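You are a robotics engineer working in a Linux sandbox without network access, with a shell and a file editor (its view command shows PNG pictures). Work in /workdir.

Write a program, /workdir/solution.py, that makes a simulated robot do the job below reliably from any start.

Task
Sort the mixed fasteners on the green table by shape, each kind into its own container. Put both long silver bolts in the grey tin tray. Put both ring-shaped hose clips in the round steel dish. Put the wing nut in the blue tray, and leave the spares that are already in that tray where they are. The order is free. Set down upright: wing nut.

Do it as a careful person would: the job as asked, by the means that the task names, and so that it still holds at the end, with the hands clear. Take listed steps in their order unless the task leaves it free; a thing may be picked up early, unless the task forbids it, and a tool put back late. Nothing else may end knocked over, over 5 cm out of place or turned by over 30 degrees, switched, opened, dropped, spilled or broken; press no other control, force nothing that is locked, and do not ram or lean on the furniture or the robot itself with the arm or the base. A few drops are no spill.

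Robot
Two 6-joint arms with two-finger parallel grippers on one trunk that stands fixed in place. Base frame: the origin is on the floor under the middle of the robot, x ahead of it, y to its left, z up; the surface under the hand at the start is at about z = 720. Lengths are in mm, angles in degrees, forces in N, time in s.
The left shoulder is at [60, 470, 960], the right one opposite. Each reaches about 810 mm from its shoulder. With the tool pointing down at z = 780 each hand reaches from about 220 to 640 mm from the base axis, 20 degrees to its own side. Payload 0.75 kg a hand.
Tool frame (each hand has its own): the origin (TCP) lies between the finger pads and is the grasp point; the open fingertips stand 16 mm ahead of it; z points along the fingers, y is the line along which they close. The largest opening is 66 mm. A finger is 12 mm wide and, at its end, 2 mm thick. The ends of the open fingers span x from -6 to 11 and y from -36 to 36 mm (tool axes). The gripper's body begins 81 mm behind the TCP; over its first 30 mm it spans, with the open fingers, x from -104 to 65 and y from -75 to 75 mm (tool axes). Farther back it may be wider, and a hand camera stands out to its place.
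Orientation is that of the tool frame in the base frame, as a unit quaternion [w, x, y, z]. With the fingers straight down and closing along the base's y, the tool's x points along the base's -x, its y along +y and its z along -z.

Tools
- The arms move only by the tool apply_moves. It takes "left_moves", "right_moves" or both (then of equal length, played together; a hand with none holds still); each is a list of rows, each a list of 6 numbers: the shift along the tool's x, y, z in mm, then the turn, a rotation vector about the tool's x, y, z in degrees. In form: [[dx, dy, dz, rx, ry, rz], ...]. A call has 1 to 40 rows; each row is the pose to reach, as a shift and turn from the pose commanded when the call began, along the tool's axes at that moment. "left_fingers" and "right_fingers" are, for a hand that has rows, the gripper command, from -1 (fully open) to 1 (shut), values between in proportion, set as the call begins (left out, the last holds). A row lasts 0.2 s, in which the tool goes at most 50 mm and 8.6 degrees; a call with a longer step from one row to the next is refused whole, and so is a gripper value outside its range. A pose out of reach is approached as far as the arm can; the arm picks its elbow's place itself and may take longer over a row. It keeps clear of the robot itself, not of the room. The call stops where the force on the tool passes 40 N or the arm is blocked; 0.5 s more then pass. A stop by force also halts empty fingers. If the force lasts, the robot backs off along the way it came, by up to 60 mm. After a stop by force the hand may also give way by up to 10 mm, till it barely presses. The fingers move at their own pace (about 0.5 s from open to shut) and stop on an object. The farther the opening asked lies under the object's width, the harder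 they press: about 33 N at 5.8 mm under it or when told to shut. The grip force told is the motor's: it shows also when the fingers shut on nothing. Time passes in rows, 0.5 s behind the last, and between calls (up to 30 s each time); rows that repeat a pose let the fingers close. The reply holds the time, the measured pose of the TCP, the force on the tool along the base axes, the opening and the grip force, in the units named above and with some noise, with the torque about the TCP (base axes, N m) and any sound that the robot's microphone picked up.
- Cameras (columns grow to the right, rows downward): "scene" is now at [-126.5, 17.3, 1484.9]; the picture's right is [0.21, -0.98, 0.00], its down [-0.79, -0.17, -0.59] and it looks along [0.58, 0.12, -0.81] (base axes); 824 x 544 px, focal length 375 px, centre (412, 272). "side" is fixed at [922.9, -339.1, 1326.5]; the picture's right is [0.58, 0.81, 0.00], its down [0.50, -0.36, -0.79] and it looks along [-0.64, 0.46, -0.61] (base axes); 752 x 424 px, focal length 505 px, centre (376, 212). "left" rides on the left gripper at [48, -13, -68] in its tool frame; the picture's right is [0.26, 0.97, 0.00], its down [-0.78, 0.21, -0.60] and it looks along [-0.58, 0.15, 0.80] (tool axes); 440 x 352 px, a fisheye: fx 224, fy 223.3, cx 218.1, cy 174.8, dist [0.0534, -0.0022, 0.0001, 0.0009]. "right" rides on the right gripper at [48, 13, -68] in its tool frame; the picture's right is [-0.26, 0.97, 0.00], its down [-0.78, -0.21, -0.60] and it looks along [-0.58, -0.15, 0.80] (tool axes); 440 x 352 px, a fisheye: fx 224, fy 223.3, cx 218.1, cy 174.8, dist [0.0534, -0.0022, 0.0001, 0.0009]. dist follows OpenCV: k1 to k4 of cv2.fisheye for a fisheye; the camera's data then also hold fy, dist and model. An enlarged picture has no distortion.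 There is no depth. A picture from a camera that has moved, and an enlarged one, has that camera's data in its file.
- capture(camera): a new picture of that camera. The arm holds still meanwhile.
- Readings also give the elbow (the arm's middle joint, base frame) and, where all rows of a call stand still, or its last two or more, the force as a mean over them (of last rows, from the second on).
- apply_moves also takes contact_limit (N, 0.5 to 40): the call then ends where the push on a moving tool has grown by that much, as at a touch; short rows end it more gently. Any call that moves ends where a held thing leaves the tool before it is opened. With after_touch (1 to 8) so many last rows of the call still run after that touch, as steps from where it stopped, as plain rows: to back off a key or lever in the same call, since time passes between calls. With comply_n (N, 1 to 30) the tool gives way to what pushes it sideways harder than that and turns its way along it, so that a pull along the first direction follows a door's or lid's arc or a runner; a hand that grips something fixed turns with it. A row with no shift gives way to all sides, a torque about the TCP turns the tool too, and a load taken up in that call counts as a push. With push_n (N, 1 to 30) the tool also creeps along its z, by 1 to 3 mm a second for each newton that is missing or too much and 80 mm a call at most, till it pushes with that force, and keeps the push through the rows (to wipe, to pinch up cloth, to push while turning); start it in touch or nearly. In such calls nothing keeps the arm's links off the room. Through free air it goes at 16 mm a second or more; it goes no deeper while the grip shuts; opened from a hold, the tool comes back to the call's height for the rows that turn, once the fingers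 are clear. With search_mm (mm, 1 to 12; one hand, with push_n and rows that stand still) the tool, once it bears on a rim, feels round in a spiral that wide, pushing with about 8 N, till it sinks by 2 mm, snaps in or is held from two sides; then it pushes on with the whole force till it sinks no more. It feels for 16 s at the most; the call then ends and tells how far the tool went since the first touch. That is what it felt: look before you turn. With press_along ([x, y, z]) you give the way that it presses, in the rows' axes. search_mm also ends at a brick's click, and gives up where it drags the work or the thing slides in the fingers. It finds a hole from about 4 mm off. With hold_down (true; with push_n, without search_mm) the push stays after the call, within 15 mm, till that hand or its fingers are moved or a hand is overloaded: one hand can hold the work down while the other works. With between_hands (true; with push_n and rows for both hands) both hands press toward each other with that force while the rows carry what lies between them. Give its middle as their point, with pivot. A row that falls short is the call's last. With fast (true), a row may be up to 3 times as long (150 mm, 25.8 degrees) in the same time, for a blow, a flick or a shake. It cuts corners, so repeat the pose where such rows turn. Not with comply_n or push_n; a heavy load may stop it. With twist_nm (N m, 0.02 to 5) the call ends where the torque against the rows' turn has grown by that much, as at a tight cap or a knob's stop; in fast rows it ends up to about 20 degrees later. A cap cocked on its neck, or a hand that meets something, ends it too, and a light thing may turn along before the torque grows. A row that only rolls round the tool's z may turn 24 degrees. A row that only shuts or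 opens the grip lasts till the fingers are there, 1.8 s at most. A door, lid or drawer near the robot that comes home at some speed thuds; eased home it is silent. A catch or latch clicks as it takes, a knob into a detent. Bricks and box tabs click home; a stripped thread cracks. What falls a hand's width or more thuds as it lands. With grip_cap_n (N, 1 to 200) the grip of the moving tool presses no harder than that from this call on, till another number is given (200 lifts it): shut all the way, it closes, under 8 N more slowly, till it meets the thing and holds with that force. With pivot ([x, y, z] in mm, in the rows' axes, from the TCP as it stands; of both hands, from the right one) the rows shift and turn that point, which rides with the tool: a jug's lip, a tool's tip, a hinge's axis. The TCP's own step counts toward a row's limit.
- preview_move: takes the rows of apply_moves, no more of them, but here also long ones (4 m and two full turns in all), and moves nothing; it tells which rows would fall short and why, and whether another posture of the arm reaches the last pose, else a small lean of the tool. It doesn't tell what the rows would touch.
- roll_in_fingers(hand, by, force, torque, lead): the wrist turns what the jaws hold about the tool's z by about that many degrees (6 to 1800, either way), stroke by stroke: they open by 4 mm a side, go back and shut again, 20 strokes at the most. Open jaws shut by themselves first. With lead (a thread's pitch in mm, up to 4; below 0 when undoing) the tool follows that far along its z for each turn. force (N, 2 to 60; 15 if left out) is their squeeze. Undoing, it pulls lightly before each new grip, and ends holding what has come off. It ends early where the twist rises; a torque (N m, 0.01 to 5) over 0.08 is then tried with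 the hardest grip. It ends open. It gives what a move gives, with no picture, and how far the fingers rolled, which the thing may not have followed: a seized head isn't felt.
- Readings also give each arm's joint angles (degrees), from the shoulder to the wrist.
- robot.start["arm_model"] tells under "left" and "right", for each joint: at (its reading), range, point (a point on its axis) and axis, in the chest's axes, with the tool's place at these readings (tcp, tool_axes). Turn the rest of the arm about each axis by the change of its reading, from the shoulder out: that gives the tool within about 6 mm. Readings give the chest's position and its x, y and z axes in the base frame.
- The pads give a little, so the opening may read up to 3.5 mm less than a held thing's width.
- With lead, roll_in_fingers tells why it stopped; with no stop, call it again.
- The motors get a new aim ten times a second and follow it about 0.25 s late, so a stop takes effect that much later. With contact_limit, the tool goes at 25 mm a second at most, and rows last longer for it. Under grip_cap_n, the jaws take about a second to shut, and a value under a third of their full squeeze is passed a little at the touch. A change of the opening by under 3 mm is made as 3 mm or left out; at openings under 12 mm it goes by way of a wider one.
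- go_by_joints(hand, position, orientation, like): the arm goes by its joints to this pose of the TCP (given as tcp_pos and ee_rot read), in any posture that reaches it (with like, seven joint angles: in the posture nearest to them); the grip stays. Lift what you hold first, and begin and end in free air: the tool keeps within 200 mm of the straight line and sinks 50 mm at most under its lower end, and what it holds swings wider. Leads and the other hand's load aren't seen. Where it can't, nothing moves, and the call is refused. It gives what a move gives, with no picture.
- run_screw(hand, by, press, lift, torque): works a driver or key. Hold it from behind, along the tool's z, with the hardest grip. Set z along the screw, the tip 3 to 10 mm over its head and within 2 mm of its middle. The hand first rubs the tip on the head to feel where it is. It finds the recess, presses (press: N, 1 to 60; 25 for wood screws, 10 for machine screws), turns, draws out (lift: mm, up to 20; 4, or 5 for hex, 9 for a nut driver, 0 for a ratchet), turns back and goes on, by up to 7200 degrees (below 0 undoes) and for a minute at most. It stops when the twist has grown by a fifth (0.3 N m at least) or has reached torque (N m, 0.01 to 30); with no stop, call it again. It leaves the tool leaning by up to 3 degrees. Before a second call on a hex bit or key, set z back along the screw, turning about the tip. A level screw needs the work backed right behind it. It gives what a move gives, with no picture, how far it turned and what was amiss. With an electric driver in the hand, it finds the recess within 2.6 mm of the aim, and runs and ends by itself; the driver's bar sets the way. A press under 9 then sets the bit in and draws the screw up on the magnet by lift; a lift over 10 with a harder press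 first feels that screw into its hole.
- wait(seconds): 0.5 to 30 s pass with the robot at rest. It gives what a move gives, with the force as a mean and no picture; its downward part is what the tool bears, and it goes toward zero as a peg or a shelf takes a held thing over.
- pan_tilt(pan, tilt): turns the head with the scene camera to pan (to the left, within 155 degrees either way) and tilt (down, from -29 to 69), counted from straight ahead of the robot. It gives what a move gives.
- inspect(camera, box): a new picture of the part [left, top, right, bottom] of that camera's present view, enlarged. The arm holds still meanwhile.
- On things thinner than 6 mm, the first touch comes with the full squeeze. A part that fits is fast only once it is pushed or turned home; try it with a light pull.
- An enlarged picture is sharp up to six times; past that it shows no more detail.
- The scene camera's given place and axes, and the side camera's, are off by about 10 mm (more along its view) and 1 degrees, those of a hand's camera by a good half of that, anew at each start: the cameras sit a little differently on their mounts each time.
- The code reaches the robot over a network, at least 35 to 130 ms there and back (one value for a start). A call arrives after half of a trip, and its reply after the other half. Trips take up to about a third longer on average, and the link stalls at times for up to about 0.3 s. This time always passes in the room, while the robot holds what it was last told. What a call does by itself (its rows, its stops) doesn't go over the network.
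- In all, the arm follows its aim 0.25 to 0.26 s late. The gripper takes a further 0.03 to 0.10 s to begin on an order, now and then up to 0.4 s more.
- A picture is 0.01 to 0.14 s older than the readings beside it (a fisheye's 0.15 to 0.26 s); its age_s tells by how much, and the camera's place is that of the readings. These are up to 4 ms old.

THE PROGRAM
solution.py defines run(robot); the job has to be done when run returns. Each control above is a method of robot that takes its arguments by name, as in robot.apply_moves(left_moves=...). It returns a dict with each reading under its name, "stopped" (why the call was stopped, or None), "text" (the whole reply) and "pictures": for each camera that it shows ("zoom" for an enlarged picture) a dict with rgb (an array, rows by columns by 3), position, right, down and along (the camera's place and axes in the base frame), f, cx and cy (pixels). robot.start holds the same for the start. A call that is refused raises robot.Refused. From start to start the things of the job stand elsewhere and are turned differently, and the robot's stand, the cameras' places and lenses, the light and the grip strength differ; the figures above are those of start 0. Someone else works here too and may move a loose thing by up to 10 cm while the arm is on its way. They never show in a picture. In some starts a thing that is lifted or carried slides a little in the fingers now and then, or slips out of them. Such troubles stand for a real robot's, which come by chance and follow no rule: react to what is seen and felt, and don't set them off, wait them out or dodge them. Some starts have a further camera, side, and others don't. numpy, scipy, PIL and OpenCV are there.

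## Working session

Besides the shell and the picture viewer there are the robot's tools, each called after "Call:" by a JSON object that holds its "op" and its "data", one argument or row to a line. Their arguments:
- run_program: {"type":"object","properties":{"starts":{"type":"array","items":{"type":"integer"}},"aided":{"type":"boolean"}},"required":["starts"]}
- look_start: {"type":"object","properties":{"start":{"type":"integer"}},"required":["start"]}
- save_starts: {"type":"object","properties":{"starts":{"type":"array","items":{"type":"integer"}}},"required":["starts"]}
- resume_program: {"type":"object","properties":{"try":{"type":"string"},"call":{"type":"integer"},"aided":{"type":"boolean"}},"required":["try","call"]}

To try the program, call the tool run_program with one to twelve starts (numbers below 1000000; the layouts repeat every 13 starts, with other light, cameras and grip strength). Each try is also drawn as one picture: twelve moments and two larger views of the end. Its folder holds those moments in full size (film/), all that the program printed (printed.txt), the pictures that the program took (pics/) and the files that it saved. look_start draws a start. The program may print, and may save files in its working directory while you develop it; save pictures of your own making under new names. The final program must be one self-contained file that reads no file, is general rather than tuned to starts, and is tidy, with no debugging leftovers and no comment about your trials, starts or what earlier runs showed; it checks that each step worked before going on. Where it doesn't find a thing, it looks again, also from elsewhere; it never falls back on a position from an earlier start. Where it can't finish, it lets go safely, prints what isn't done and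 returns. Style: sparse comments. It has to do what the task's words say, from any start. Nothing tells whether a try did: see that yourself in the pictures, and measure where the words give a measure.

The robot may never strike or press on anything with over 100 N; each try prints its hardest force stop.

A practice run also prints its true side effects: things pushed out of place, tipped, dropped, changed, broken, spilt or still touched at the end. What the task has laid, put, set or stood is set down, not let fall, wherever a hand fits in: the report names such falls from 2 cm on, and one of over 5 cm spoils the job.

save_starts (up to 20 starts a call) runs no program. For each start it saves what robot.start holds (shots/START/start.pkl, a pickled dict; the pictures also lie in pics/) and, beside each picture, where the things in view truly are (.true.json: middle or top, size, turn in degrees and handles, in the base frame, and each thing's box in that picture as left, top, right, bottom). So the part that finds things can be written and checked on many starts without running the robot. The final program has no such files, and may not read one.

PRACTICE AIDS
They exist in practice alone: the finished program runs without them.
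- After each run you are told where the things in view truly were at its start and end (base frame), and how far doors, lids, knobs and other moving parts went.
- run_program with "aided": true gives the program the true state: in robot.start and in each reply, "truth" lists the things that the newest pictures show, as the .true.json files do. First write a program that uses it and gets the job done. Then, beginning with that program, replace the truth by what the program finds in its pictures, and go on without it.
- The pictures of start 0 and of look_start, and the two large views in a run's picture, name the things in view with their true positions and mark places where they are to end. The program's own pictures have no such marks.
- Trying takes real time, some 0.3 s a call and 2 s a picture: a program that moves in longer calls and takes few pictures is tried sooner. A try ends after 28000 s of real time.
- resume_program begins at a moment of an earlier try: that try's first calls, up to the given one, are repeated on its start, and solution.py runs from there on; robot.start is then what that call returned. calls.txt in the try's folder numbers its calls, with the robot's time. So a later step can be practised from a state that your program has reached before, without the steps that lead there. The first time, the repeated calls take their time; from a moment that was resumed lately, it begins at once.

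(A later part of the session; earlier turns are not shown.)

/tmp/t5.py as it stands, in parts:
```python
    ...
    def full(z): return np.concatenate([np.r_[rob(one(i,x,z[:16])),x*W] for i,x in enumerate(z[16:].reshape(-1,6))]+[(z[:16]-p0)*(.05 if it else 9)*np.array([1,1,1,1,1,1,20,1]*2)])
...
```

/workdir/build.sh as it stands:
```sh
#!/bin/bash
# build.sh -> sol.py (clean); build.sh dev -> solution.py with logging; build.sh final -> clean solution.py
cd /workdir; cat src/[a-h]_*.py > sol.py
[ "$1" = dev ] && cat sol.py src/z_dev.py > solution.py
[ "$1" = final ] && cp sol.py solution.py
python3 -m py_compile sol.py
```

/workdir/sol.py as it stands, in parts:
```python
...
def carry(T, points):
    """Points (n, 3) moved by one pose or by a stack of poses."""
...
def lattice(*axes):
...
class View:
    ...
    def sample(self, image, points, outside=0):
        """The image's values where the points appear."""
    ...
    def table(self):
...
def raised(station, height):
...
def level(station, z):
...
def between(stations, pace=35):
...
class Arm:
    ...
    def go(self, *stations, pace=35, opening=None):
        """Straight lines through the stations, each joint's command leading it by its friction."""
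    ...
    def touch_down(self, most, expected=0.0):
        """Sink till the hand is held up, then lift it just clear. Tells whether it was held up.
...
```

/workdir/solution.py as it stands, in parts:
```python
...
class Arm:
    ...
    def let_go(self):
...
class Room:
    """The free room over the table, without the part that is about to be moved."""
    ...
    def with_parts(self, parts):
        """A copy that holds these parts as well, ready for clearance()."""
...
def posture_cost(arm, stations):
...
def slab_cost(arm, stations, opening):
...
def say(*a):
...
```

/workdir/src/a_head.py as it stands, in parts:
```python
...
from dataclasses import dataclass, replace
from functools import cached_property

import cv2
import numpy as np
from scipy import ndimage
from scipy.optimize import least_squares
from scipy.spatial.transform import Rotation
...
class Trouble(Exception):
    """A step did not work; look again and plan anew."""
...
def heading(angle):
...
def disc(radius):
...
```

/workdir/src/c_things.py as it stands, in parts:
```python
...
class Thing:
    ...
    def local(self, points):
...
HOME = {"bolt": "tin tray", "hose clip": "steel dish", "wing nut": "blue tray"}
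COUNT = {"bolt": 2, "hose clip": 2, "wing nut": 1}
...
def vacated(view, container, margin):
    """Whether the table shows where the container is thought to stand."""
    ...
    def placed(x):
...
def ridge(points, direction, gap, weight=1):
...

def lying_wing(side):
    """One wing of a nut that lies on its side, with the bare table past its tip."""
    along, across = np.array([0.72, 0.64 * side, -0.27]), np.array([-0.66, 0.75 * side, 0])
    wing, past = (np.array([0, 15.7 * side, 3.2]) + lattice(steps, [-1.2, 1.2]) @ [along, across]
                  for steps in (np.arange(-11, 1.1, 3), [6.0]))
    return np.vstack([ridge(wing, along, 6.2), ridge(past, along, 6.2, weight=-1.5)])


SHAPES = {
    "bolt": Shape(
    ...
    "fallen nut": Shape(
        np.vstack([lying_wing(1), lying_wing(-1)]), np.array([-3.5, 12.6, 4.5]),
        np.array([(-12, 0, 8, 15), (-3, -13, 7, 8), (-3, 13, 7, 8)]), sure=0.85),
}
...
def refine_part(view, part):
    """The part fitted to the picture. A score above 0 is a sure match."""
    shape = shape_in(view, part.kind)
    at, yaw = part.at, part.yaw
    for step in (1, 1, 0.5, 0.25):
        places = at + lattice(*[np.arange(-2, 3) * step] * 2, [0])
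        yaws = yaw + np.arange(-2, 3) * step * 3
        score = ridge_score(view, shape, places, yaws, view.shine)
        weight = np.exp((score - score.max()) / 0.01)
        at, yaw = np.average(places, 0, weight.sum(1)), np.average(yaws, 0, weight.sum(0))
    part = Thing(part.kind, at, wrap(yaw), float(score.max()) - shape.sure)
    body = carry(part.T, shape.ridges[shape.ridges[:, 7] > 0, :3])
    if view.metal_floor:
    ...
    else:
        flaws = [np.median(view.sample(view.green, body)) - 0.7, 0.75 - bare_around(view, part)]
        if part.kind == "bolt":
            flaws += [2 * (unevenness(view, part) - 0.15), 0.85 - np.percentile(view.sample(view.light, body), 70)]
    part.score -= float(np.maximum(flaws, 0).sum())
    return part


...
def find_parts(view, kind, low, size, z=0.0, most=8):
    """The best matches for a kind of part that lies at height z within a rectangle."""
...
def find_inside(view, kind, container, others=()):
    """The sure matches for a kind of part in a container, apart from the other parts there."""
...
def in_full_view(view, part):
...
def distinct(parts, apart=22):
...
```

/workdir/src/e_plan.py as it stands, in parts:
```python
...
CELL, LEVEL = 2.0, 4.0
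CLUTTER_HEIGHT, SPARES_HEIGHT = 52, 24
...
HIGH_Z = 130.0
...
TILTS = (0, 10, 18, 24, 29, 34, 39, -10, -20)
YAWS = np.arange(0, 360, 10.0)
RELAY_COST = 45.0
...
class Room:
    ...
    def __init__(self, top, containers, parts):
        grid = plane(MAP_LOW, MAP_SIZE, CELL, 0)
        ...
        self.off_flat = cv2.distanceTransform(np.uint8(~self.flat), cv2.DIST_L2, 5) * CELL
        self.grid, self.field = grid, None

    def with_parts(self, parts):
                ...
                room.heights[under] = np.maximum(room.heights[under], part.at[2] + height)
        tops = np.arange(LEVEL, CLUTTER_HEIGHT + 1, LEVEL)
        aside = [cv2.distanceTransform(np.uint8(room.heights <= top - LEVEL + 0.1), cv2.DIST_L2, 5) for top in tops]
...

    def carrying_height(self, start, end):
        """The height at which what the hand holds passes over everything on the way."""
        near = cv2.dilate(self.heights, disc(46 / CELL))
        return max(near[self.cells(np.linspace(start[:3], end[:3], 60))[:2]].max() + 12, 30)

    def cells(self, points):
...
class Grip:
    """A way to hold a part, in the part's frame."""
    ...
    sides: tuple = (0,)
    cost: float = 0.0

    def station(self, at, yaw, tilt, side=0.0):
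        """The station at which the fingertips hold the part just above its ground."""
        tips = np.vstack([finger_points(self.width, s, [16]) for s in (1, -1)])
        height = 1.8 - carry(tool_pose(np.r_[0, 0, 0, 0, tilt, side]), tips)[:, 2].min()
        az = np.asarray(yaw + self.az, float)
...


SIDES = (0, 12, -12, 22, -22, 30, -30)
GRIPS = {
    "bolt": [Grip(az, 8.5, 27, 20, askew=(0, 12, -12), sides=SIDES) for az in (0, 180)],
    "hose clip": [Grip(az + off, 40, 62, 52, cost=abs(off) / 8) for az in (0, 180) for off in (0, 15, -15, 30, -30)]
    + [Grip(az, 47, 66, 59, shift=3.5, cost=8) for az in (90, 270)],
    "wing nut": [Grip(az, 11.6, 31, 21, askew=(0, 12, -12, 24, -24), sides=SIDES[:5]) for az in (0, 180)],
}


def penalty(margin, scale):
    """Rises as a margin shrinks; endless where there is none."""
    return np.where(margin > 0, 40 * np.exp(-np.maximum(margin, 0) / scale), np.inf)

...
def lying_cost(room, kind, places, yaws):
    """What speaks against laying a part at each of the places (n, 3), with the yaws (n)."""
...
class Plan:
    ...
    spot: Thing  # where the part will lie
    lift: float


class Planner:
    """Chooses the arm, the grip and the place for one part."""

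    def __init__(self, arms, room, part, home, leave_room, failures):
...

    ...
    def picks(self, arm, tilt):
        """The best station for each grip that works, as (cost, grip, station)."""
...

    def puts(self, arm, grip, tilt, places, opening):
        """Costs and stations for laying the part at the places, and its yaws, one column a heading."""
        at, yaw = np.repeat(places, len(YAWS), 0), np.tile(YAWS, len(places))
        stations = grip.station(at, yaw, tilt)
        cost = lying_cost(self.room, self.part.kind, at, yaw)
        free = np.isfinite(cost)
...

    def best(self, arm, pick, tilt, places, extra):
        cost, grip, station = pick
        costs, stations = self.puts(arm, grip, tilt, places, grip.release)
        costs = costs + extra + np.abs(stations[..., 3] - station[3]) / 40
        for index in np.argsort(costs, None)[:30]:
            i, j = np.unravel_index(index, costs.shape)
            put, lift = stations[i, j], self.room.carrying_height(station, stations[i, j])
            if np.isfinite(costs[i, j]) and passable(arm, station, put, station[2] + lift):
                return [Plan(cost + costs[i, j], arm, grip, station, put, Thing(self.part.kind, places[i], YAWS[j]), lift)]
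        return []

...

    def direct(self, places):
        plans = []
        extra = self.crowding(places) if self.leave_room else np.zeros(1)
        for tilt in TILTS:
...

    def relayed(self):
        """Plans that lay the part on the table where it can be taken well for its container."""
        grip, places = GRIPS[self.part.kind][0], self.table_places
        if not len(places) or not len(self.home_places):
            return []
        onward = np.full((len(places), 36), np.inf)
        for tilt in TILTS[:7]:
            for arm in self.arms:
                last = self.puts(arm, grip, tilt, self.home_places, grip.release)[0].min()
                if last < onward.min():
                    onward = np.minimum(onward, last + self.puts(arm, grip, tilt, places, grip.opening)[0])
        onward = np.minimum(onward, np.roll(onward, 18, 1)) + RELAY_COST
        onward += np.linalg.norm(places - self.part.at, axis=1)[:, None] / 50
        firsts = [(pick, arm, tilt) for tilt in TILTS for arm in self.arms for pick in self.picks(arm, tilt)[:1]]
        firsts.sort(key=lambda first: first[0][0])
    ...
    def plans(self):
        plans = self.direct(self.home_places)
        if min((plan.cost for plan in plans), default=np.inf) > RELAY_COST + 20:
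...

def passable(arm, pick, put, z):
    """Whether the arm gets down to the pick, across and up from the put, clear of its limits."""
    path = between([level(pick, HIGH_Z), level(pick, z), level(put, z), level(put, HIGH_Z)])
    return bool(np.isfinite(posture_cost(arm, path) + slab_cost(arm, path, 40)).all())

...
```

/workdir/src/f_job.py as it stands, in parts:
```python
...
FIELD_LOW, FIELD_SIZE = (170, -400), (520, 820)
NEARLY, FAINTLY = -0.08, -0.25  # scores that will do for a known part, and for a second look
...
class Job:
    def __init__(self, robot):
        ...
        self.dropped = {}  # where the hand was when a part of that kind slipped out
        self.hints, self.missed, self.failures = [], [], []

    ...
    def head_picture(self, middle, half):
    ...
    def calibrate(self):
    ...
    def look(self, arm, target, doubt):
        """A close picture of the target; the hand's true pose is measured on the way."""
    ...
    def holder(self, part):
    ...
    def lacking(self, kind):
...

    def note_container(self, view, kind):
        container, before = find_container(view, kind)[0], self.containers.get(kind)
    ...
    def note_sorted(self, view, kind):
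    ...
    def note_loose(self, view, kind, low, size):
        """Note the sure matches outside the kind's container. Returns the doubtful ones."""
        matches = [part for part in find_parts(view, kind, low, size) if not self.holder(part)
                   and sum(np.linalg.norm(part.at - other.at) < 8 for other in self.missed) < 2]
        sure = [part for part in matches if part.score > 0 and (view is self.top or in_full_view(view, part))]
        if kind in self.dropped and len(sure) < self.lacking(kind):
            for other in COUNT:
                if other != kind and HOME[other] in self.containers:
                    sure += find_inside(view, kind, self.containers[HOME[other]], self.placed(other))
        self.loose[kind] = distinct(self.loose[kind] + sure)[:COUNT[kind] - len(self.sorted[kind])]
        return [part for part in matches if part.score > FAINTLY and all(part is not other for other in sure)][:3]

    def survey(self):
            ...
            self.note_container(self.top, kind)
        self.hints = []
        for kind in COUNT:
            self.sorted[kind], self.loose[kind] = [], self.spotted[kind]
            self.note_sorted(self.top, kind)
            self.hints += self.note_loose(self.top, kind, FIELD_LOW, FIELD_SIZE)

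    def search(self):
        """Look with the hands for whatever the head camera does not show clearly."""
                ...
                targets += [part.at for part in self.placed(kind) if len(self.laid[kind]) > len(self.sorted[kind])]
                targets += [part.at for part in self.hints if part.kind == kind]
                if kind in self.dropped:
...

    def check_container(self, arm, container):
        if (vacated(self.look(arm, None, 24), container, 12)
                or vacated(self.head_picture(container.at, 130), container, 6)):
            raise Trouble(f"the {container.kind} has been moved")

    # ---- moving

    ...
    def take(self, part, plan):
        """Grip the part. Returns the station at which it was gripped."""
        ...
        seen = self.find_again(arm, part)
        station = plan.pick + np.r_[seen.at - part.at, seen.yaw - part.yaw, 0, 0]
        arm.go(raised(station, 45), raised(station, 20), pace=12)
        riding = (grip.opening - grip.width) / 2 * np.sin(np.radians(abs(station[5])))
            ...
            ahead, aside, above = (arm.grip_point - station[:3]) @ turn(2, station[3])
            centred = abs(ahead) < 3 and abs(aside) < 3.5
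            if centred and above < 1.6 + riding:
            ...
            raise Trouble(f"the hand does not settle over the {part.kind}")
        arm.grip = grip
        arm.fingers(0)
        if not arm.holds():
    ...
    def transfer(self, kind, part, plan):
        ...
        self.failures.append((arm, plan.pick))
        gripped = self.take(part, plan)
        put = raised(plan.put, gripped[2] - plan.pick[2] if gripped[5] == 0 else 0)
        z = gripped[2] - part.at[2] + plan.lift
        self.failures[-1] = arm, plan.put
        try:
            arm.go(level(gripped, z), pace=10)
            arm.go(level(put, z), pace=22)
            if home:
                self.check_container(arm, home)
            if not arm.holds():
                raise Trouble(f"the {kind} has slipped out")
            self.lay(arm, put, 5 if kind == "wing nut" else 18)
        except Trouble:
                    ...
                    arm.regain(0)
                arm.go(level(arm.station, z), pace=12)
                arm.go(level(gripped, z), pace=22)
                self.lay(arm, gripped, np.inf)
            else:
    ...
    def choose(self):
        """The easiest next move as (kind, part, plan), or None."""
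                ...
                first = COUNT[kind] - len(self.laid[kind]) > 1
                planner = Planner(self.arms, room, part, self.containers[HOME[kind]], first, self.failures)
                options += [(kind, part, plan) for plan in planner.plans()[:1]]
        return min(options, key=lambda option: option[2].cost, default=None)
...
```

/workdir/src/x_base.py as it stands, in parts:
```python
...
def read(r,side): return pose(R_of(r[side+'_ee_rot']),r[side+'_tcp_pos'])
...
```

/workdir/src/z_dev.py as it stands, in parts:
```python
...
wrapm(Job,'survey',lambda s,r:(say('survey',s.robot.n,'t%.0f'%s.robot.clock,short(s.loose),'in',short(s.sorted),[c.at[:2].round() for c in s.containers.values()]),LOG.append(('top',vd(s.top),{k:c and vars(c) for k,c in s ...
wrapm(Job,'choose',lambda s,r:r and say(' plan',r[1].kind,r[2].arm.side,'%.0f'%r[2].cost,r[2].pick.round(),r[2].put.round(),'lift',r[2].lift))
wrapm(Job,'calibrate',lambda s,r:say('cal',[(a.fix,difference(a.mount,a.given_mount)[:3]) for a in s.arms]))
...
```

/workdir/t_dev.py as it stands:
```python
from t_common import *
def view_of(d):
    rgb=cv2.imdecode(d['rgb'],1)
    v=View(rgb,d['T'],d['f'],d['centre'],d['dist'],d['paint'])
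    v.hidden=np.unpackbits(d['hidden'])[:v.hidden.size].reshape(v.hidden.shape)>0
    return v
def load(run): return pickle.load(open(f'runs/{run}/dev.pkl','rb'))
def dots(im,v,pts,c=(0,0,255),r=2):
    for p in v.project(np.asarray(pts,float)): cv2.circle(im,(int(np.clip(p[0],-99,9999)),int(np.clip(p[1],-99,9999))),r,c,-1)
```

View /workdir/v/a.png

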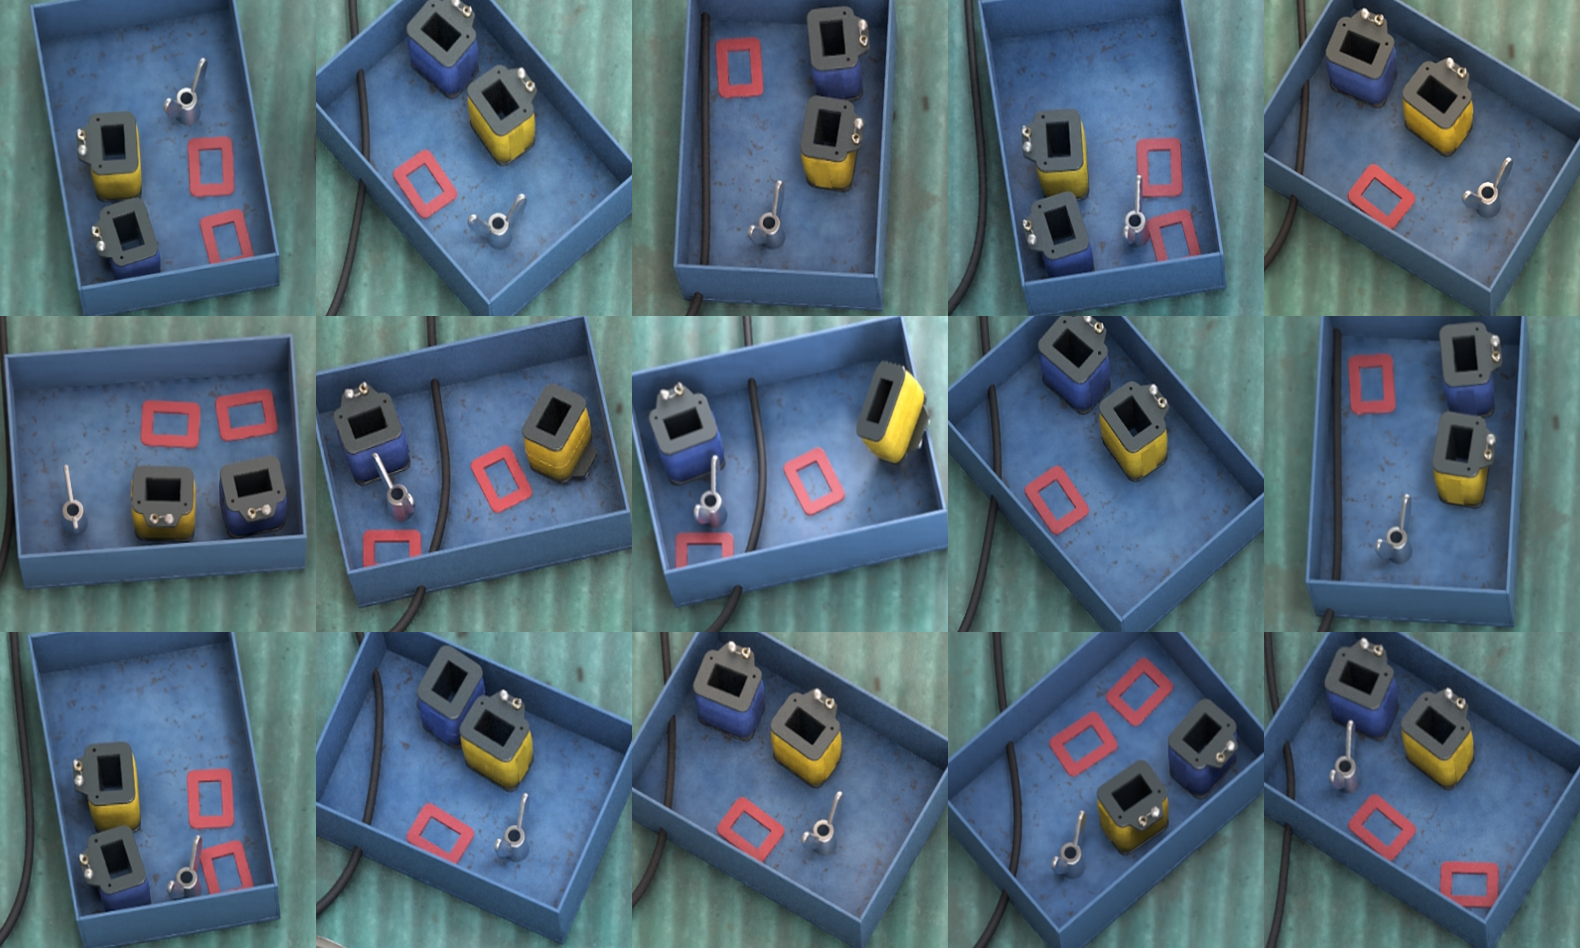

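```bash
cd /workdir && python3 - <<'E'
p='src/c_things.py'; s=open(p).read()
a=s.index('def lying_wing'); b=s.index('SHAPES = {')
s=s[:a]+'''def lying_wing(side, along, across):
    """Points along and across one wing of a nut that lies on its side, counted from the wing's tip."""
    return ((0, 15.7, 3.2) + lattice(along, across) @ [(0.72, 0.64, -0.27), (-0.66, 0.75, 0)]) * (1, side, 1)


'''+s[b:]
s=s.replace('''        np.vstack([lying_wing(1), lying_wing(-1)]), np.array([-3.5, 12.6, 4.5]),
''','''        np.vstack([ridge(lying_wing(side, along, [-1.2, 1.2]), (0.72, 0.64 * side, -0.27), 6.2, weight)
                   for side in (1, -1) for along, weight in (([-11, -8, -5, -2, 1], 1), ([6], -1.5))]),
        np.array([-3.5, 12.6, 4.5]),
''')
s=s.replace('''    part.score -= float(np.maximum(flaws''','''        if part.kind == "fallen nut":
            beside = carry(part.T, np.vstack([lying_wing(side, [-6, -3, 0, 3], [-6.5, 6.5]) for side in (1, -1)]))
            flaws += [0.9 - view.sample(view.ground | view.hidden, beside).mean()]
    part.score -= float(np.maximum(flaws''')
s=s.replace('(-3, 13, 7, 8)]), sure=0.85','(-3, 13, 7, 8)]), sure=0.8')
open(p,'w').write(s)
E
./build.sh; python3 /tmp/a.py | awk '{print}' | cut -c1-110; python3 t_fallen.py 015_start33 019_start101 | grep -E "fall \((35[45]|27[12])" | cut -c1-150
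```

```text
016_start4 (586 -236 -0.16) (522 -310 -0.43) | tray (571 39 -0.11) (538 99 -0.49)
016_start4 (586 -235 -0.16) (522 -310 -0.43) | tray (571 39 -0.12) (634 63 -0.32)
017_start10 (431 -69 -0.09) (579 -285 -0.12) | tray (694 93 -0.43) (659 52 -0.53)
017_start10 (579 -285 -0.15) (516 -360 -0.41) | tray (693 92 -0.45) (659 52 -0.53)
017_start11 (401 206 -0.07) (578 -293 -0.39) | tray (730 138 -0.40) (703 146 -0.45)
017_start11 (641 -223 -0.38) (578 -293 -0.42) | tray (732 139 -0.35) (678 134 -0.79)
017_start12 (327 -100 -0.04) (573 -293 -0.62) | tray (623 90 -0.13) (594 153 -0.51)
017_start12 (637 -225 -0.35) (625 100 -0.83) | tray (623 100 -0.08) (578 168 -0.39)
017_start5 (570 -297 -0.30) (636 92 -1.01) | tray (634 92 -0.44) (606 46 -0.49)
017_start5 (632 93 -0.99) (605 47 -1.08) | tray (630 93 -0.40) (603 47 -0.50)
017_start8 (337 -157 -0.03) (561 -204 -0.15) | tray (577 -24 -0.41) (567 43 -0.61)
017_start8 (560 -204 -0.15) (601 -282 -0.17) | tray (566 46 -0.62) (597 -7 -0.64)
017_start9 (536 -67 0.01) (530 -43 -0.18) | tray (673 244 -0.47)
017_start9 (658 -232 -0.18) (594 -307 -0.47) | tray (670 248 -0.50) (675 223 -0.51)
019_start100 (525 -71 -0.06) (519 -46 -0.25) | tray (662 241 -0.26) (691 234 -0.38)
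019_start100 (607 -160 -0.15) (664 242 -0.79) | tray (662 241 -0.28) (682 232 -0.62)
019_start101 (442 -68 -0.10) (591 -285 -0.17) | tray (704 96 -0.40) (670 55 -0.44)
019_start101 (273 89 0.18) (591 -285 -0.20) | tray (705 96 -0.44) (670 55 -0.47)
019_start102 (637 -228 -0.20) (646 -168 -1.05) | tray (730 126 -0.27) (676 123 -0.78)
019_start102 (424 228 -0.02) (648 -160 -1.09) | tray (731 126 -0.24) (677 123 -0.81)
019_start103 (342 -100 -0.00) (656 -218 -0.25) | tray (641 95 -0.04) (600 88 -0.35)
019_start103 (655 -222 -0.17) (592 -295 -0.47) | tray (639 96 -0.10) (587 166 -0.39)
019_start104 (328 83 0.02) (634 -226 -0.12) | tray (669 146 -0.39) (652 128 -0.88)
019_start104 (634 -226 -0.13) (570 -298 -0.53) | tray (670 146 -0.34)
019_start109 (585 -277 -0.33) (640 105 -1.01) | tray (611 58 -0.42) (638 105 -0.44)
019_start109 (580 -288 -0.14) (639 105 -1.01) | tray (636 105 -0.42) (610 58 -0.50)
019_start110 (599 -287 -0.12) (700 61 -0.77) | tray (666 92 0.04) (697 61 -0.01)
019_start110 (599 -286 -0.11) (700 61 -0.76) | tray (666 92 0.04) (697 61 -0.01)
019_start111 (291 -28 -0.01) (393 182 -0.08) | tray (688 159 -0.37) (659 113 -0.54)
019_start111 (579 -223 -0.18) (588 -157 -1.14) | tray (687 159 -0.32) (658 112 -0.61)
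015_start33 top  wing (522.7 395.1 1 -0.18) (596.6 -396.1 17 -0.22)  fall (355.0 173.9 -138 0.20) (297.9 -19.5 -28 -0.04)
015_start33 z138 wing (371.1 145.4 20 -0.19)  fall (355.6 174.2 -140 0.10) (373.7 133.8 -48 -0.26)
015_start33 z111 wing (371.1 145.6 20 -0.18)  fall (355.1 174.4 -135 0.14) (373.5 133.5 -49 -0.20)
015_start33 z136 wing (370.5 146.0 49 -0.26)  fall (355.2 174.0 -140 0.19) (378.0 136.5 -53 -0.16)
015_start33 z111 wing (370.6 146.1 46 -0.24)  fall (355.2 174.0 -139 0.20) (377.5 158.0 50 -0.08)
015_start33 z139 wing   fall (355.0 174.0 -138 0.20) (365.9 123.5 -49 -0.29)
015_start33 z111 wing   fall (355.0 174.1 -138 0.20) (353.7 198.1 151 -0.25)
015_start33 z148 wing   fall (355.3 174.2 -138 0.18)
015_start33 z122 wing   fall (355.1 174.4 -138 0.17)
019_start101 top  wing (392.7 9.8 9 -0.20) (410.5 34.6 117 -0.27)  fall (272.7 89.1 -52 0.18) (591.2 -284.9 -7 -0.19)
019_start101 z198 wing (265.3 95.9 44 -0.25)  fall (271.7 89.6 -52 0.14)
019_start101 z195 wing (264.9 96.9 48 -0.24)  fall (272.2 89.4 -48 0.16)
019_start101 top  wing (392.7 9.7 9 -0.20) (397.2 32.8 38 -0.28)  fall (272.7 89.1 -52 0.18) (591.3 -284.8 -7 -0.19)
019_start101 z197 wing (266.0 96.9 38 -0.24)  fall (271.7 89.5 -52 0.15)
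019_start101 z194 wing   fall (272.9 89.3 -48 0.14)
019_start101 top  wing (392.8 9.8 9 -0.20) (538.4 328.0 1 -0.21)  fall (272.7 89.1 -52 0.18) (591.3 -284.7 -7 -0.20)
019_start101 z197 wing (266.1 96.7 37 -0.23)  fall (271.6 89.3 -52 0.13)
019_start101 z194 wing (265.3 97.5 47 -0.29)  fall (272.3 89.5 -48 0.17)
```

```bash
cd /workdir && python3 - <<'E'
def sub(p, *pairs):
    s=open(p).read()
    for a,b in pairs:
        assert s.count(a)==1,(p,a,s.count(a))
        s=s.replace(a,b)
    open(p,'w').write(s)
sub('src/c_things.py',
 ('(-3, 13, 7, 8)]), sure=0.8','(-3, 13, 7, 8)]), sure=0.84'),
 ('flaws = [np.median(view.sample(view.green, body)) - 0.7, 0.75','flaws = [abs(np.median(view.sample(view.green, body)) + 0.4) - 1.1, 0.75'))
sub('src/e_plan.py',
 ('''    def carrying_height(self, start, end):
        """The height at which what the hand holds passes over everything on the way."""
        near = cv2.dilate(self.heights, disc(46 / CELL))
        return max(near[self.cells(np.linspace(start[:3], end[:3], 60))[:2]].max() + 12, 30)
''','''    def carrying_heights(self, start, end, least):
        """At even steps of the way, the height at which a part clears everything that is still to come."""
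        needed = np.maximum(self.nearby[self.cells(np.linspace(start[:3], end[:3], 60))[:2]] + 12, least)
        return np.array([needed[max(k - 6, 0):].max() for k in range(0, 61, 6)])
'''),
 ('''        tops = np.arange(LEVEL''','''        room.nearby = cv2.dilate(room.heights, disc(46 / CELL))
        tops = np.arange(LEVEL'''),
 ('self.grid, self.field = grid, None','self.grid, self.field, self.nearby = grid, None, None'),
 ('''    cost: float = 0.0

''','''    cost: float = 0.0
    height: float = 1.8  # of the fingertips over the part's ground
    flush: bool = False  # the fingertips feel for the ground before they close

'''),
 ('height = 1.8 - carry','height = self.height - carry'),
 ('''sides=SIDES[:5]) for az in (0, 180)],
}
''','''sides=SIDES[:5]) for az in (0, 180)],
    "fallen nut": [Grip(az, 36, 56, 50, shift=-2.5, flush=True) for az in (0, 180)]
    + [Grip(az, 11, 26, 21, shift=-12, askew=(0, 12, -12), sides=SIDES[:5], cost=10) for az in (90, 270)],
}
RIGHTED = Grip(90, 36, 56, 52, height=9.6)
RIGHTING_TILTS, RIGHTED_TILT = (-40, -36, -32), 57
'''),
 ('    lift: float\n','    lifts: np.ndarray\n'),
 ('''    """Chooses the arm, the grip and the place for one part."""
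''','''    """Chooses the arm, the grip and the place for one part."""
'''),
 ('''    def puts(self, arm, grip, tilt, places, opening):
        """Costs and stations for laying the part at the places, and its yaws, one column a heading."""''',
  '''    def puts(self, arm, kind, grip, tilt, places, opening):
        """Costs and stations for laying a part at the places, one column a yaw."""'''),
 ('lying_cost(self.room, self.part.kind, at, yaw)','lying_cost(self.room, kind, at, yaw)'),
 ('''    def best(self, arm, pick, tilt, places, extra):
        cost, grip, station = pick
        costs, stations = self.puts(arm, grip, tilt, places, grip.release)
''','''    def best(self, arm, pick, tilt, places, extra, righting=False):
        cost, grip, station = pick
        kind, held, least = ("wing nut", RIGHTED, CLUTTER_HEIGHT) if righting else (self.part.kind, grip, 30)
        costs, stations = self.puts(arm, kind, held, tilt, places, grip.release)
'''),
 ('''            put, lift = stations[i, j], self.room.carrying_height(station, stations[i, j])
            if np.isfinite(costs[i, j]) and passable(arm, station, put, station[2] + lift):
                return [Plan(cost + costs[i, j], arm, grip, station, put, Thing(self.part.kind, places[i], YAWS[j]), lift)]
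''','''            put, lifts = stations[i, j], self.room.carrying_heights(station, stations[i, j], least)
            if np.isfinite(costs[i, j]) and passable(arm, route(station, put, station[2] - self.part.at[2] + lifts)):
                return [Plan(cost + costs[i, j], arm, grip, station, put, Thing(kind, places[i], YAWS[j]), lifts)]
'''),
 ('''    def direct(self, places):
        plans = []
''','''    def direct(self):
        plans, places = [], self.home_places
'''),
 ('''    def relayed(self):
        """Plans that lay the part on the table where it can be taken well for its container."""
        grip, places = GRIPS[self.part.kind][0], self.table_places
        if not len(places) or not len(self.home_places):
            return []
        onward = np.full((len(places), 36), np.inf)
        for tilt in TILTS[:7]:
            for arm in self.arms:
                last = self.puts(arm, grip, tilt, self.home_places, grip.release)[0].min()
                if last < onward.min():
                    onward = np.minimum(onward, last + self.puts(arm, grip, tilt, places, grip.opening)[0])
        onward = np.minimum(onward, np.roll(onward, 18, 1)) + RELAY_COST
        onward += np.linalg.norm(places - self.part.at, axis=1)[:, None] / 50
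''','''    def onward(self, places):
        """What the next move costs once the part lies at one of the places, one column a yaw."""
        kind, grip = self.part.kind, GRIPS[self.part.kind][0]
        onward = np.full((len(places), len(YAWS)), np.inf)
        for tilt in TILTS[:7]:
            for arm in self.arms:
                last = self.puts(arm, kind, grip, tilt, self.home_places, grip.release)[0].min()
                if last < onward.min():
                    onward = np.minimum(onward, last + self.puts(arm, kind, grip, tilt, places, grip.opening)[0])
        return np.minimum(onward, np.roll(onward, len(YAWS) // 2, 1))

    def relayed(self):
        """Plans that lay the part on the table where it can be taken well for its next move."""
        places = self.table_places
        if not len(places) or not len(self.home_places):
            return []
        onward = self.onward(places) + RELAY_COST + np.linalg.norm(places - self.part.at, axis=1)[:, None] / 50
'''),
 ('plans = self.direct(self.home_places)','plans = self.direct()'),
 ('''def passable(arm, pick, put, z):
    """Whether the arm gets down to the pick, across and up from the put, clear of its limits."""
    path = between([level(pick, HIGH_Z), level(pick, z), level(put, z), level(put, HIGH_Z)])
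''','''class Righter(Planner):
    """Takes a fallen nut by its wing tips and turns it up onto its base, at a free place on the table."""

    def direct(self):
        plans, places = [], self.table_places
        extra = np.linalg.norm(places - (400, 100, 0), axis=1)[:, None] / 50
        for lean, tilt in enumerate(RIGHTING_TILTS):
            for arm in self.arms:
                for pick in self.picks(arm, tilt):
                    if pick[1] is GRIPS[self.part.kind][0] and len(places):
                        plans += self.best(arm, pick, RIGHTED_TILT, places, extra + 5 * lean ** 2, righting=True)
        return plans

    def onward(self, places):
        kind, grip = self.part.kind, GRIPS[self.part.kind][0]
        return 15 + np.min([self.puts(arm, kind, grip, RIGHTING_TILTS[0], places, grip.opening)[0] for arm in self.arms], 0)


def route(start, end, heights):
    stations = np.linspace(start, end, len(heights))
    stations[:, 2] = heights
    return stations


def passable(arm, stations):
    """Whether the arm gets down to the first station, along them and up from the last, clear of its limits."""
    path = between([level(stations[0], HIGH_Z), *stations, level(stations[-1], HIGH_Z)])
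'''),
)
sub('src/f_job.py',
 ('''        self.hints, self.missed''','''        self.handled = set()
        self.hints, self.missed'''),
 ('''    def note_container(self''','''    def shapes(self, kind):
        """A wing nut may have toppled once a hand has been at it."""
        return [kind, "fallen nut"] if kind == "wing nut" and kind in self.handled else [kind]

    def note_container(self'''),
 ('''        matches = [part for part in find_parts(view, kind, low, size) if not self.holder(part)
                   and sum(np.linalg.norm(part.at - other.at) < 8 for other in self.missed) < 2]
        sure = [part for part in matches if part.score > 0 and (view is self.top or in_full_view(view, part))]
        if kind in self.dropped and len(sure) < self.lacking(kind):
            for other in COUNT:
                if other != kind and HOME[other] in self.containers:
                    sure += find_inside(view, kind, self.containers[HOME[other]], self.placed(other))
''','''        if len(self.sorted[kind]) == COUNT[kind]:
            return []
        matches = [part for shape in self.shapes(kind) for part in find_parts(view, shape, low, size)
                   if not self.holder(part) and not self.given_up(part)]
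        sure = [part for part in matches if part.score > 0 and (view is self.top or in_full_view(view, part))]
        if kind in self.handled and len(sure) < self.lacking(kind):
            for shape, owner in product(self.shapes(kind), COUNT):
                if shape != owner and HOME[owner] in self.containers:
                    inside = find_inside(view, shape, self.containers[HOME[owner]], self.placed(owner))
                    sure += [part for part in inside if not self.given_up(part)]
'''),
 ('''        return [part for part in matches if part.score > FAINTLY and all(part is not other for other in sure)][:3]
''','''        return distinct([part for part in matches if part.score > FAINTLY and all(part is not other for other in sure)])[:3]

    def given_up(self, part):
        return sum(other.kind == part.kind and np.linalg.norm(part.at - other.at) < 8 for other in self.missed) > 1
'''),
 ('''        self.hints = []
        for kind in COUNT:
            self.sorted[kind], self.loose[kind] = [], self.spotted[kind]
            self.note_sorted(self.top, kind)
            self.hints += self.note_loose(self.top, kind, FIELD_LOW, FIELD_SIZE)
''','''        for kind in COUNT:
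            self.sorted[kind], self.loose[kind] = [], self.spotted[kind]
            self.note_sorted(self.top, kind)
            self.hints[kind] = self.note_loose(self.top, kind, FIELD_LOW, FIELD_SIZE)
'''),
 ('self.hints, self.missed, self.failures = [], [], []','self.hints, self.missed, self.failures = {}, [], []'),
 ('[part.at for part in self.hints if part.kind == kind]','[part.at for part in self.hints[kind]]'),
 ('''        station = plan.pick + np.r_[seen.at - part.at, seen.yaw - part.yaw, 0, 0]
''','''        station = np.r_[carry(seen.T, part.local(plan.pick[None, :3]))[0], plan.pick[3:] + (seen.yaw - part.yaw, 0, 0)]
'''),
 ('centred = abs(ahead) < 3 and','centred = abs(ahead) < (2 if grip.flush else 3) and'),
 ('''        arm.grip = grip
''','''        if grip.flush:
            arm.touch_down(12, station[2] - grip.height)
        arm.grip = grip
'''),
 ('''        gripped = self.take(part, plan)
        put = raised(plan.put, gripped[2] - plan.pick[2] if gripped[5] == 0 else 0)
        z = gripped[2] - part.at[2] + plan.lift
''','''        self.handled.add(kind)
        gripped = self.take(part, plan)
        kept = plan.spot.kind == part.kind
        put = raised(plan.put, gripped[2] - plan.pick[2] if kept and gripped[5] == 0 else 0)
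        way = route(gripped, put, gripped[2] - part.at[2] + plan.lifts)
'''),
 ('''            arm.go(level(gripped, z), pace=10)
            arm.go(level(put, z), pace=22)
            if home:
                self.check_container(arm, home)
''','''            arm.go(way[0], pace=10)
            arm.go(*way[1:], pace=22)
            view = self.look(arm, None, 24)
            if home and (vacated(view, home, 12) or vacated(self.head_picture(home.at, 130), home, 6)):
                raise Trouble(f"the {home.kind} has been moved")
'''),
 ('''5 if kind == "wing nut" else 18)''','''5 if kept and kind == "wing nut" else 18)'''),
 ('''                arm.go(level(arm.station, z), pace=12)
                arm.go(level(gripped, z), pace=22)
''','''                arm.go(level(arm.station, way[0, 2]), pace=12)
                arm.go(way[0], pace=22)
'''),
 ('''    def check_container(self, arm, container):
        if (vacated(self.look(arm, None, 24), container, 12)
                or vacated(self.head_picture(container.at, 130), container, 6)):
            raise Trouble(f"the {container.kind} has been moved")

''',''),
 ('''                planner = Planner(self.arms, room, part, self.containers[HOME[kind]], first, self.failures)
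''','''                planner = (Righter if part.kind == "fallen nut" else Planner)(
                    self.arms, room, part, self.containers[HOME[kind]], first, self.failures)
'''),
)
sub('src/a_head.py',('from functools import cached_property\n','from functools import cached_property\nfrom itertools import product\n'),('from scipy import ndimage\n',''))
sub('src/z_dev.py',("'lift',r[2].lift)","'lift',r[2].lifts[[0,-1]])"))
E
grep -n ndimage src/[a-h]*; ./build.sh dev; cat > t_plan.py <<'E'
from t_dev import *
import resource
class FakeRobot:
    Refused=Exception
    def __init__(s,n): s.start=pickle.load(open(f'shots/{n}/start.pkl','rb'))
def job_of(run,i=-1):
    e=[e for e in load(run) if e[0]=='top'][i]
    job=Job(FakeRobot(0)); job.top=view_of(e[1]); job.containers={k:Thing(**c) for k,c in e[2].items()}
    return job,e
if __name__=='__main__':
    job,e=job_of('019_start101')
    rng=np.random.default_rng(0)
    cases=[((272.7,89.1,0),-52)]+[((rng.uniform(260,540),rng.uniform(-100,200),0),rng.uniform(-180,180)) for _ in range(10)]+[((585,90,2),y) for y in (0,45,90,135,180)]
    for at,yaw in cases:
        job.loose['wing nut']=[Thing('fallen nut',np.array(at,float),yaw)]
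        t=time.time(); r=job.choose()
        print(np.array(at),round(yaw),'%.1fs'%(time.time()-t),r and (r[2].arm.side,round(r[2].cost),r[2].pick.round(),r[2].put.round(),r[2].spot.kind,r[2].lifts[[0,-1]]))
    print(resource.getrusage(0).ru_maxrss/1000)
E
python3 t_plan.py | sed 's/array//g'
```

```text
[272.7  89.1   0. ] -52 0.6s ('right', 48, ([271.,  91.,   9., -52., -40.,   0.]), ([350.,  40.,  17.,   0.,  57.,   0.]), 'wing nut', ([64., 64.], dtype=float32))
[438.3 -19.1   0. ] -165 0.7s ('right', 96, ([450., -16.,   8., 105.,  10.,   0.]), ([379., -88.,   8.,  50.,  10.,   0.]), 'fallen nut', ([30., 30.], dtype=float32))
[264.6 144.    0. ] 149 0.8s ('left', 82, ([267., 143.,   7., -31.,   0.,   0.]), ([332., -21.,   7., -30.,   0.,   0.]), 'fallen nut', ([48., 30.], dtype=float32))
[429.9 118.8   0. ] 16 0.7s ('left', 77, ([427., 118.,   7.,  16.,   0.,   0.]), ([288., 182.,   7., -50.,   0.,   0.]), 'fallen nut', ([30., 30.], dtype=float32))
[521.8 144.8   0. ] -179 0.8s ('left', 103, ([534., 145.,   8., -89.,   0.,  12.]), ([438., 169.,   7., -40.,   0.,   0.]), 'fallen nut', ([30., 30.], dtype=float32))
[500.1 -89.9   0. ] 83 0.8s ('right', 93, ([500., -92.,   7.,  83.,   0.,   0.]), ([ 290., -122.,    7.,   80.,    0.,    0.]), 'fallen nut', ([64., 30.], dtype=float32))
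[309.2 159.    0. ] 15 0.8s ('left', 66, ([307., 158.,   9.,  15., -36.,   0.]), ([370., -40.,  17.,  -0.,  57.,   0.]), 'wing nut', ([64., 52.], dtype=float32))
[343.9  26.8   0. ] -170 0.6s ('left', 48, ([ 346.,   27.,    9., -170.,  -40.,    0.]), ([ 430.,   80.,   17., -120.,   57.,    0.]), 'wing nut', ([64., 52.], dtype=float32))
[294.8 101.2   0. ] 53 0.8s ('left', 87, ([ 293.,   99.,    7., -127.,    0.,    0.]), ([ 309.,   38.,    7., -120.,    0.,    0.]), 'fallen nut', ([30., 30.], dtype=float32))
[432.3  15.1   0. ] 179 0.6s ('left', 59, ([ 435.,   15.,    9., -181.,  -40.,    0.]), ([ 430.,   80.,   17., -120.,   57.,    0.]), 'wing nut', ([64., 52.], dtype=float32))
[534.6 105.7   0. ] 54 0.8s ('left', 93, ([528.,  96.,   8., -36.,  10.,   0.]), ([442.,  91.,   8., -40.,  10.,   0.]), 'fallen nut', ([34., 30.], dtype=float32))
[585  90   2] 0 0.7s ('left', 158, ([573.,  90.,  13., -78.,  24.,  22.]), ([ 278., -102.,    9.,  -80.,   24.,    0.]), 'fallen nut', ([64., 30.], dtype=float32))
[585  90   2] 45 0.9s ('left', 143, ([577.,  82.,  12., -45.,  18.,  12.]), ([442.,  91.,   8., -40.,  18.,   0.]), 'fallen nut', ([34., 30.], dtype=float32))
[585  90   2] 90 0.8s ('left', 146, ([585.,  78.,  11., -12.,  29.,   0.]), ([ 278., -100.,    9.,  -90.,   29.,    0.]), 'fallen nut', ([64., 30.], dtype=float32))
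[585  90   2] 135 0.8s ('left', 157, ([ 593.,   82.,   11., -123.,    0.,   22.]), ([438., 169.,   7., -40.,   0.,   0.]), 'fallen nut', ([36., 30.], dtype=float32))
[585  90   2] 180 0.7s ('left', 169, ([597.,  90.,  12., 102., -20., -12.]), ([339.,  96.,   8., -70., -20.,   0.]), 'fallen nut', ([36., 30.], dtype=float32))
234.344
```

```bash
cd /workdir && sed -i 's/5 if kept and kind == "wing nut" else 18)/5 if part.kind == "wing nut" else 18)/' src/f_job.py && cat > src/y_exp2.py <<'E'

_work=Job.work
COUNT_ALL=dict(COUNT)
_choose=Job.choose
def choose(self):
    keep=self.loose; 
    if not keep['wing nut']: return None
    parts=[part for kind in COUNT for part in self.loose[kind]+self.placed(kind)]
    part=keep['wing nut'][0]; room=Room(self.top,self.containers,parts).with_parts([o for o in parts if o is not part])
    plans=(Righter if part.kind=='fallen nut' else Planner)(self.arms,room,part,self.containers['blue tray'],False,self.failures).plans()
    if not plans: return None
    r=plans[0]; say(' plan',part.kind,r.arm.side,'%.0f'%r.cost,r.pick.round(),r.put.round(),r.spot.kind,r.lifts[[0,-1]])
    return 'wing nut',part,r
Job.choose=choose
Job.undone=lambda self:[] if self.sorted['wing nut'] else ['nut']
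def work(self):
    self.calibrate()
    for k in range(3):
      try:
        self.survey()
        if not self.loose['wing nut']: self.search()
        kind,part,plan=self.choose(); arm=plan.arm
        g=self.take(part,plan); break
      except Trouble: pass
    self.handled.add('wing nut'); self.dropped['wing nut']=g[:3]*(1,1,0); self.spotted['wing nut']=[]
    try:
        arm.go(level(g,40))
        rng=np.random.default_rng(int(g[0]*1000)%1000)
        S=np.array([np.r_[g[:2],26,g[3]+d,t,sd] for sd in (50,-50,44,-44) for t in (g[4],0) for d in (0,30,-30,60,-60,90,-90)])
        c=posture_cost(arm,S)+slab_cost(arm,S,30)-abs(S[:,5])*3+rng.uniform(0,30,len(S))
        spot=S[c.argmin()]; say('spot',spot,c.min())
        arm.go(np.r_[g[:2],60,spot[3:5],0]); arm.go(level(spot,60),spot); arm.let_go(); arm.go(raised(spot,60))
    except Trouble as t: say('exp',t)
    _work(self)
Job.work=work
_sv=Job.survey
def survey(self):
    _sv(self); say('   truth',[(t['centre'],t.get('yaw'),t.get('tilt')) for t in self.robot.truth or [] if t['name']=='wing nut'])
Job.survey=survey
E
./build.sh dev; cat src/y_exp2.py >> solution.py
```

```text
(no output)
```

Call:
{"op": "run_program", "data": {
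  "starts": [33],
  "aided": true
}}

```text
start 33: the program ran to its end; ended at 265 s after 219 calls; force stops 0; side effects: none; picture: runs/020_start33/film.png
truly, at the start (base frame, mm): bolt middle [255.0, -123.0, 729.0], turned -86.0 degrees; tin scrap tray middle [399.0, -158.0, 731.0], turned -55.0 degrees; bolt middle [292.0, -42.0, 729.0], turned -107.0 degrees; hose clip middle [271.0, 66.0, 726.0], turned -10.0 degrees; steel parts dish middle [368.0, 367.0, 741.0], turned -140.0 degrees; hose clip middle [390.0, 116.0, 726.0], turned -179.0 degrees; wing nut middle [396.0, 174.0, 730.0], turned 125.0 degrees; blue spares tray middle [635.0, 113.0, 731.0], turned -122.0 degrees; spark plug middle [532.0, -68.0, 728.0], turned 160.0 degrees; clear glass fuse middle [515.0, -190.0, 723.0], turned 110.0 degrees; blown glass fuse middle [545.0, -150.0, 723.0], turned 55.0 degrees; black test probe middle [575.0, 385.0, 725.0], turned -180.0 degrees; copper wire reel middle [603.0, -47.0, 744.0], turned 100.0 degrees; multimeter dial middle [568.0, 485.0, 751.0], turned to -0.0 degrees (shut -48.0, open 48.0); insulating tape middle [595.0, -165.0, 729.0], turned 90.0 degrees; pink multimeter middle [565.0, 485.0, 738.0], turned 90.0 degrees
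truly, at the end (base frame, mm): bolt middle [255.0, -123.0, 729.0], turned -86.0 degrees; tin scrap tray middle [399.0, -158.0, 731.0], turned -55.0 degrees; bolt middle [292.0, -42.0, 729.0], turned -107.0 degrees; hose clip middle [271.0, 66.0, 726.0], turned -10.0 degrees; steel parts dish middle [368.0, 367.0, 741.0], turned -140.0 degrees; hose clip middle [390.0, 116.0, 726.0], turned -179.0 degrees; wing nut middle [641.0, 156.0, 732.0], turned -21.0 degrees; blue spares tray middle [635.0, 113.0, 731.0], turned -122.0 degrees; multimeter dial middle [568.0, 485.0, 751.0], turned to -0.0 degrees (shut -48.0, open 48.0); pink multimeter middle [565.0, 485.0, 738.0], turned 90.0 degrees; pliers middle [532.0, -318.0, 728.0], turned 102.0 degrees; black test probe middle [575.0, 385.0, 725.0], turned -180.0 degrees; red test probe middle [575.0, 590.0, 725.0], turned 180.0 degrees; clear glass fuse middle [515.0, -190.0, 723.0], turned 110.0 degrees
truly, parts that move: multimeter dial turns from -48 (shut) to 48 (open) degrees: -0 at the start, -0 to -0 on the way, -0 at the end
the place is not free
All parts are in their containers.
```

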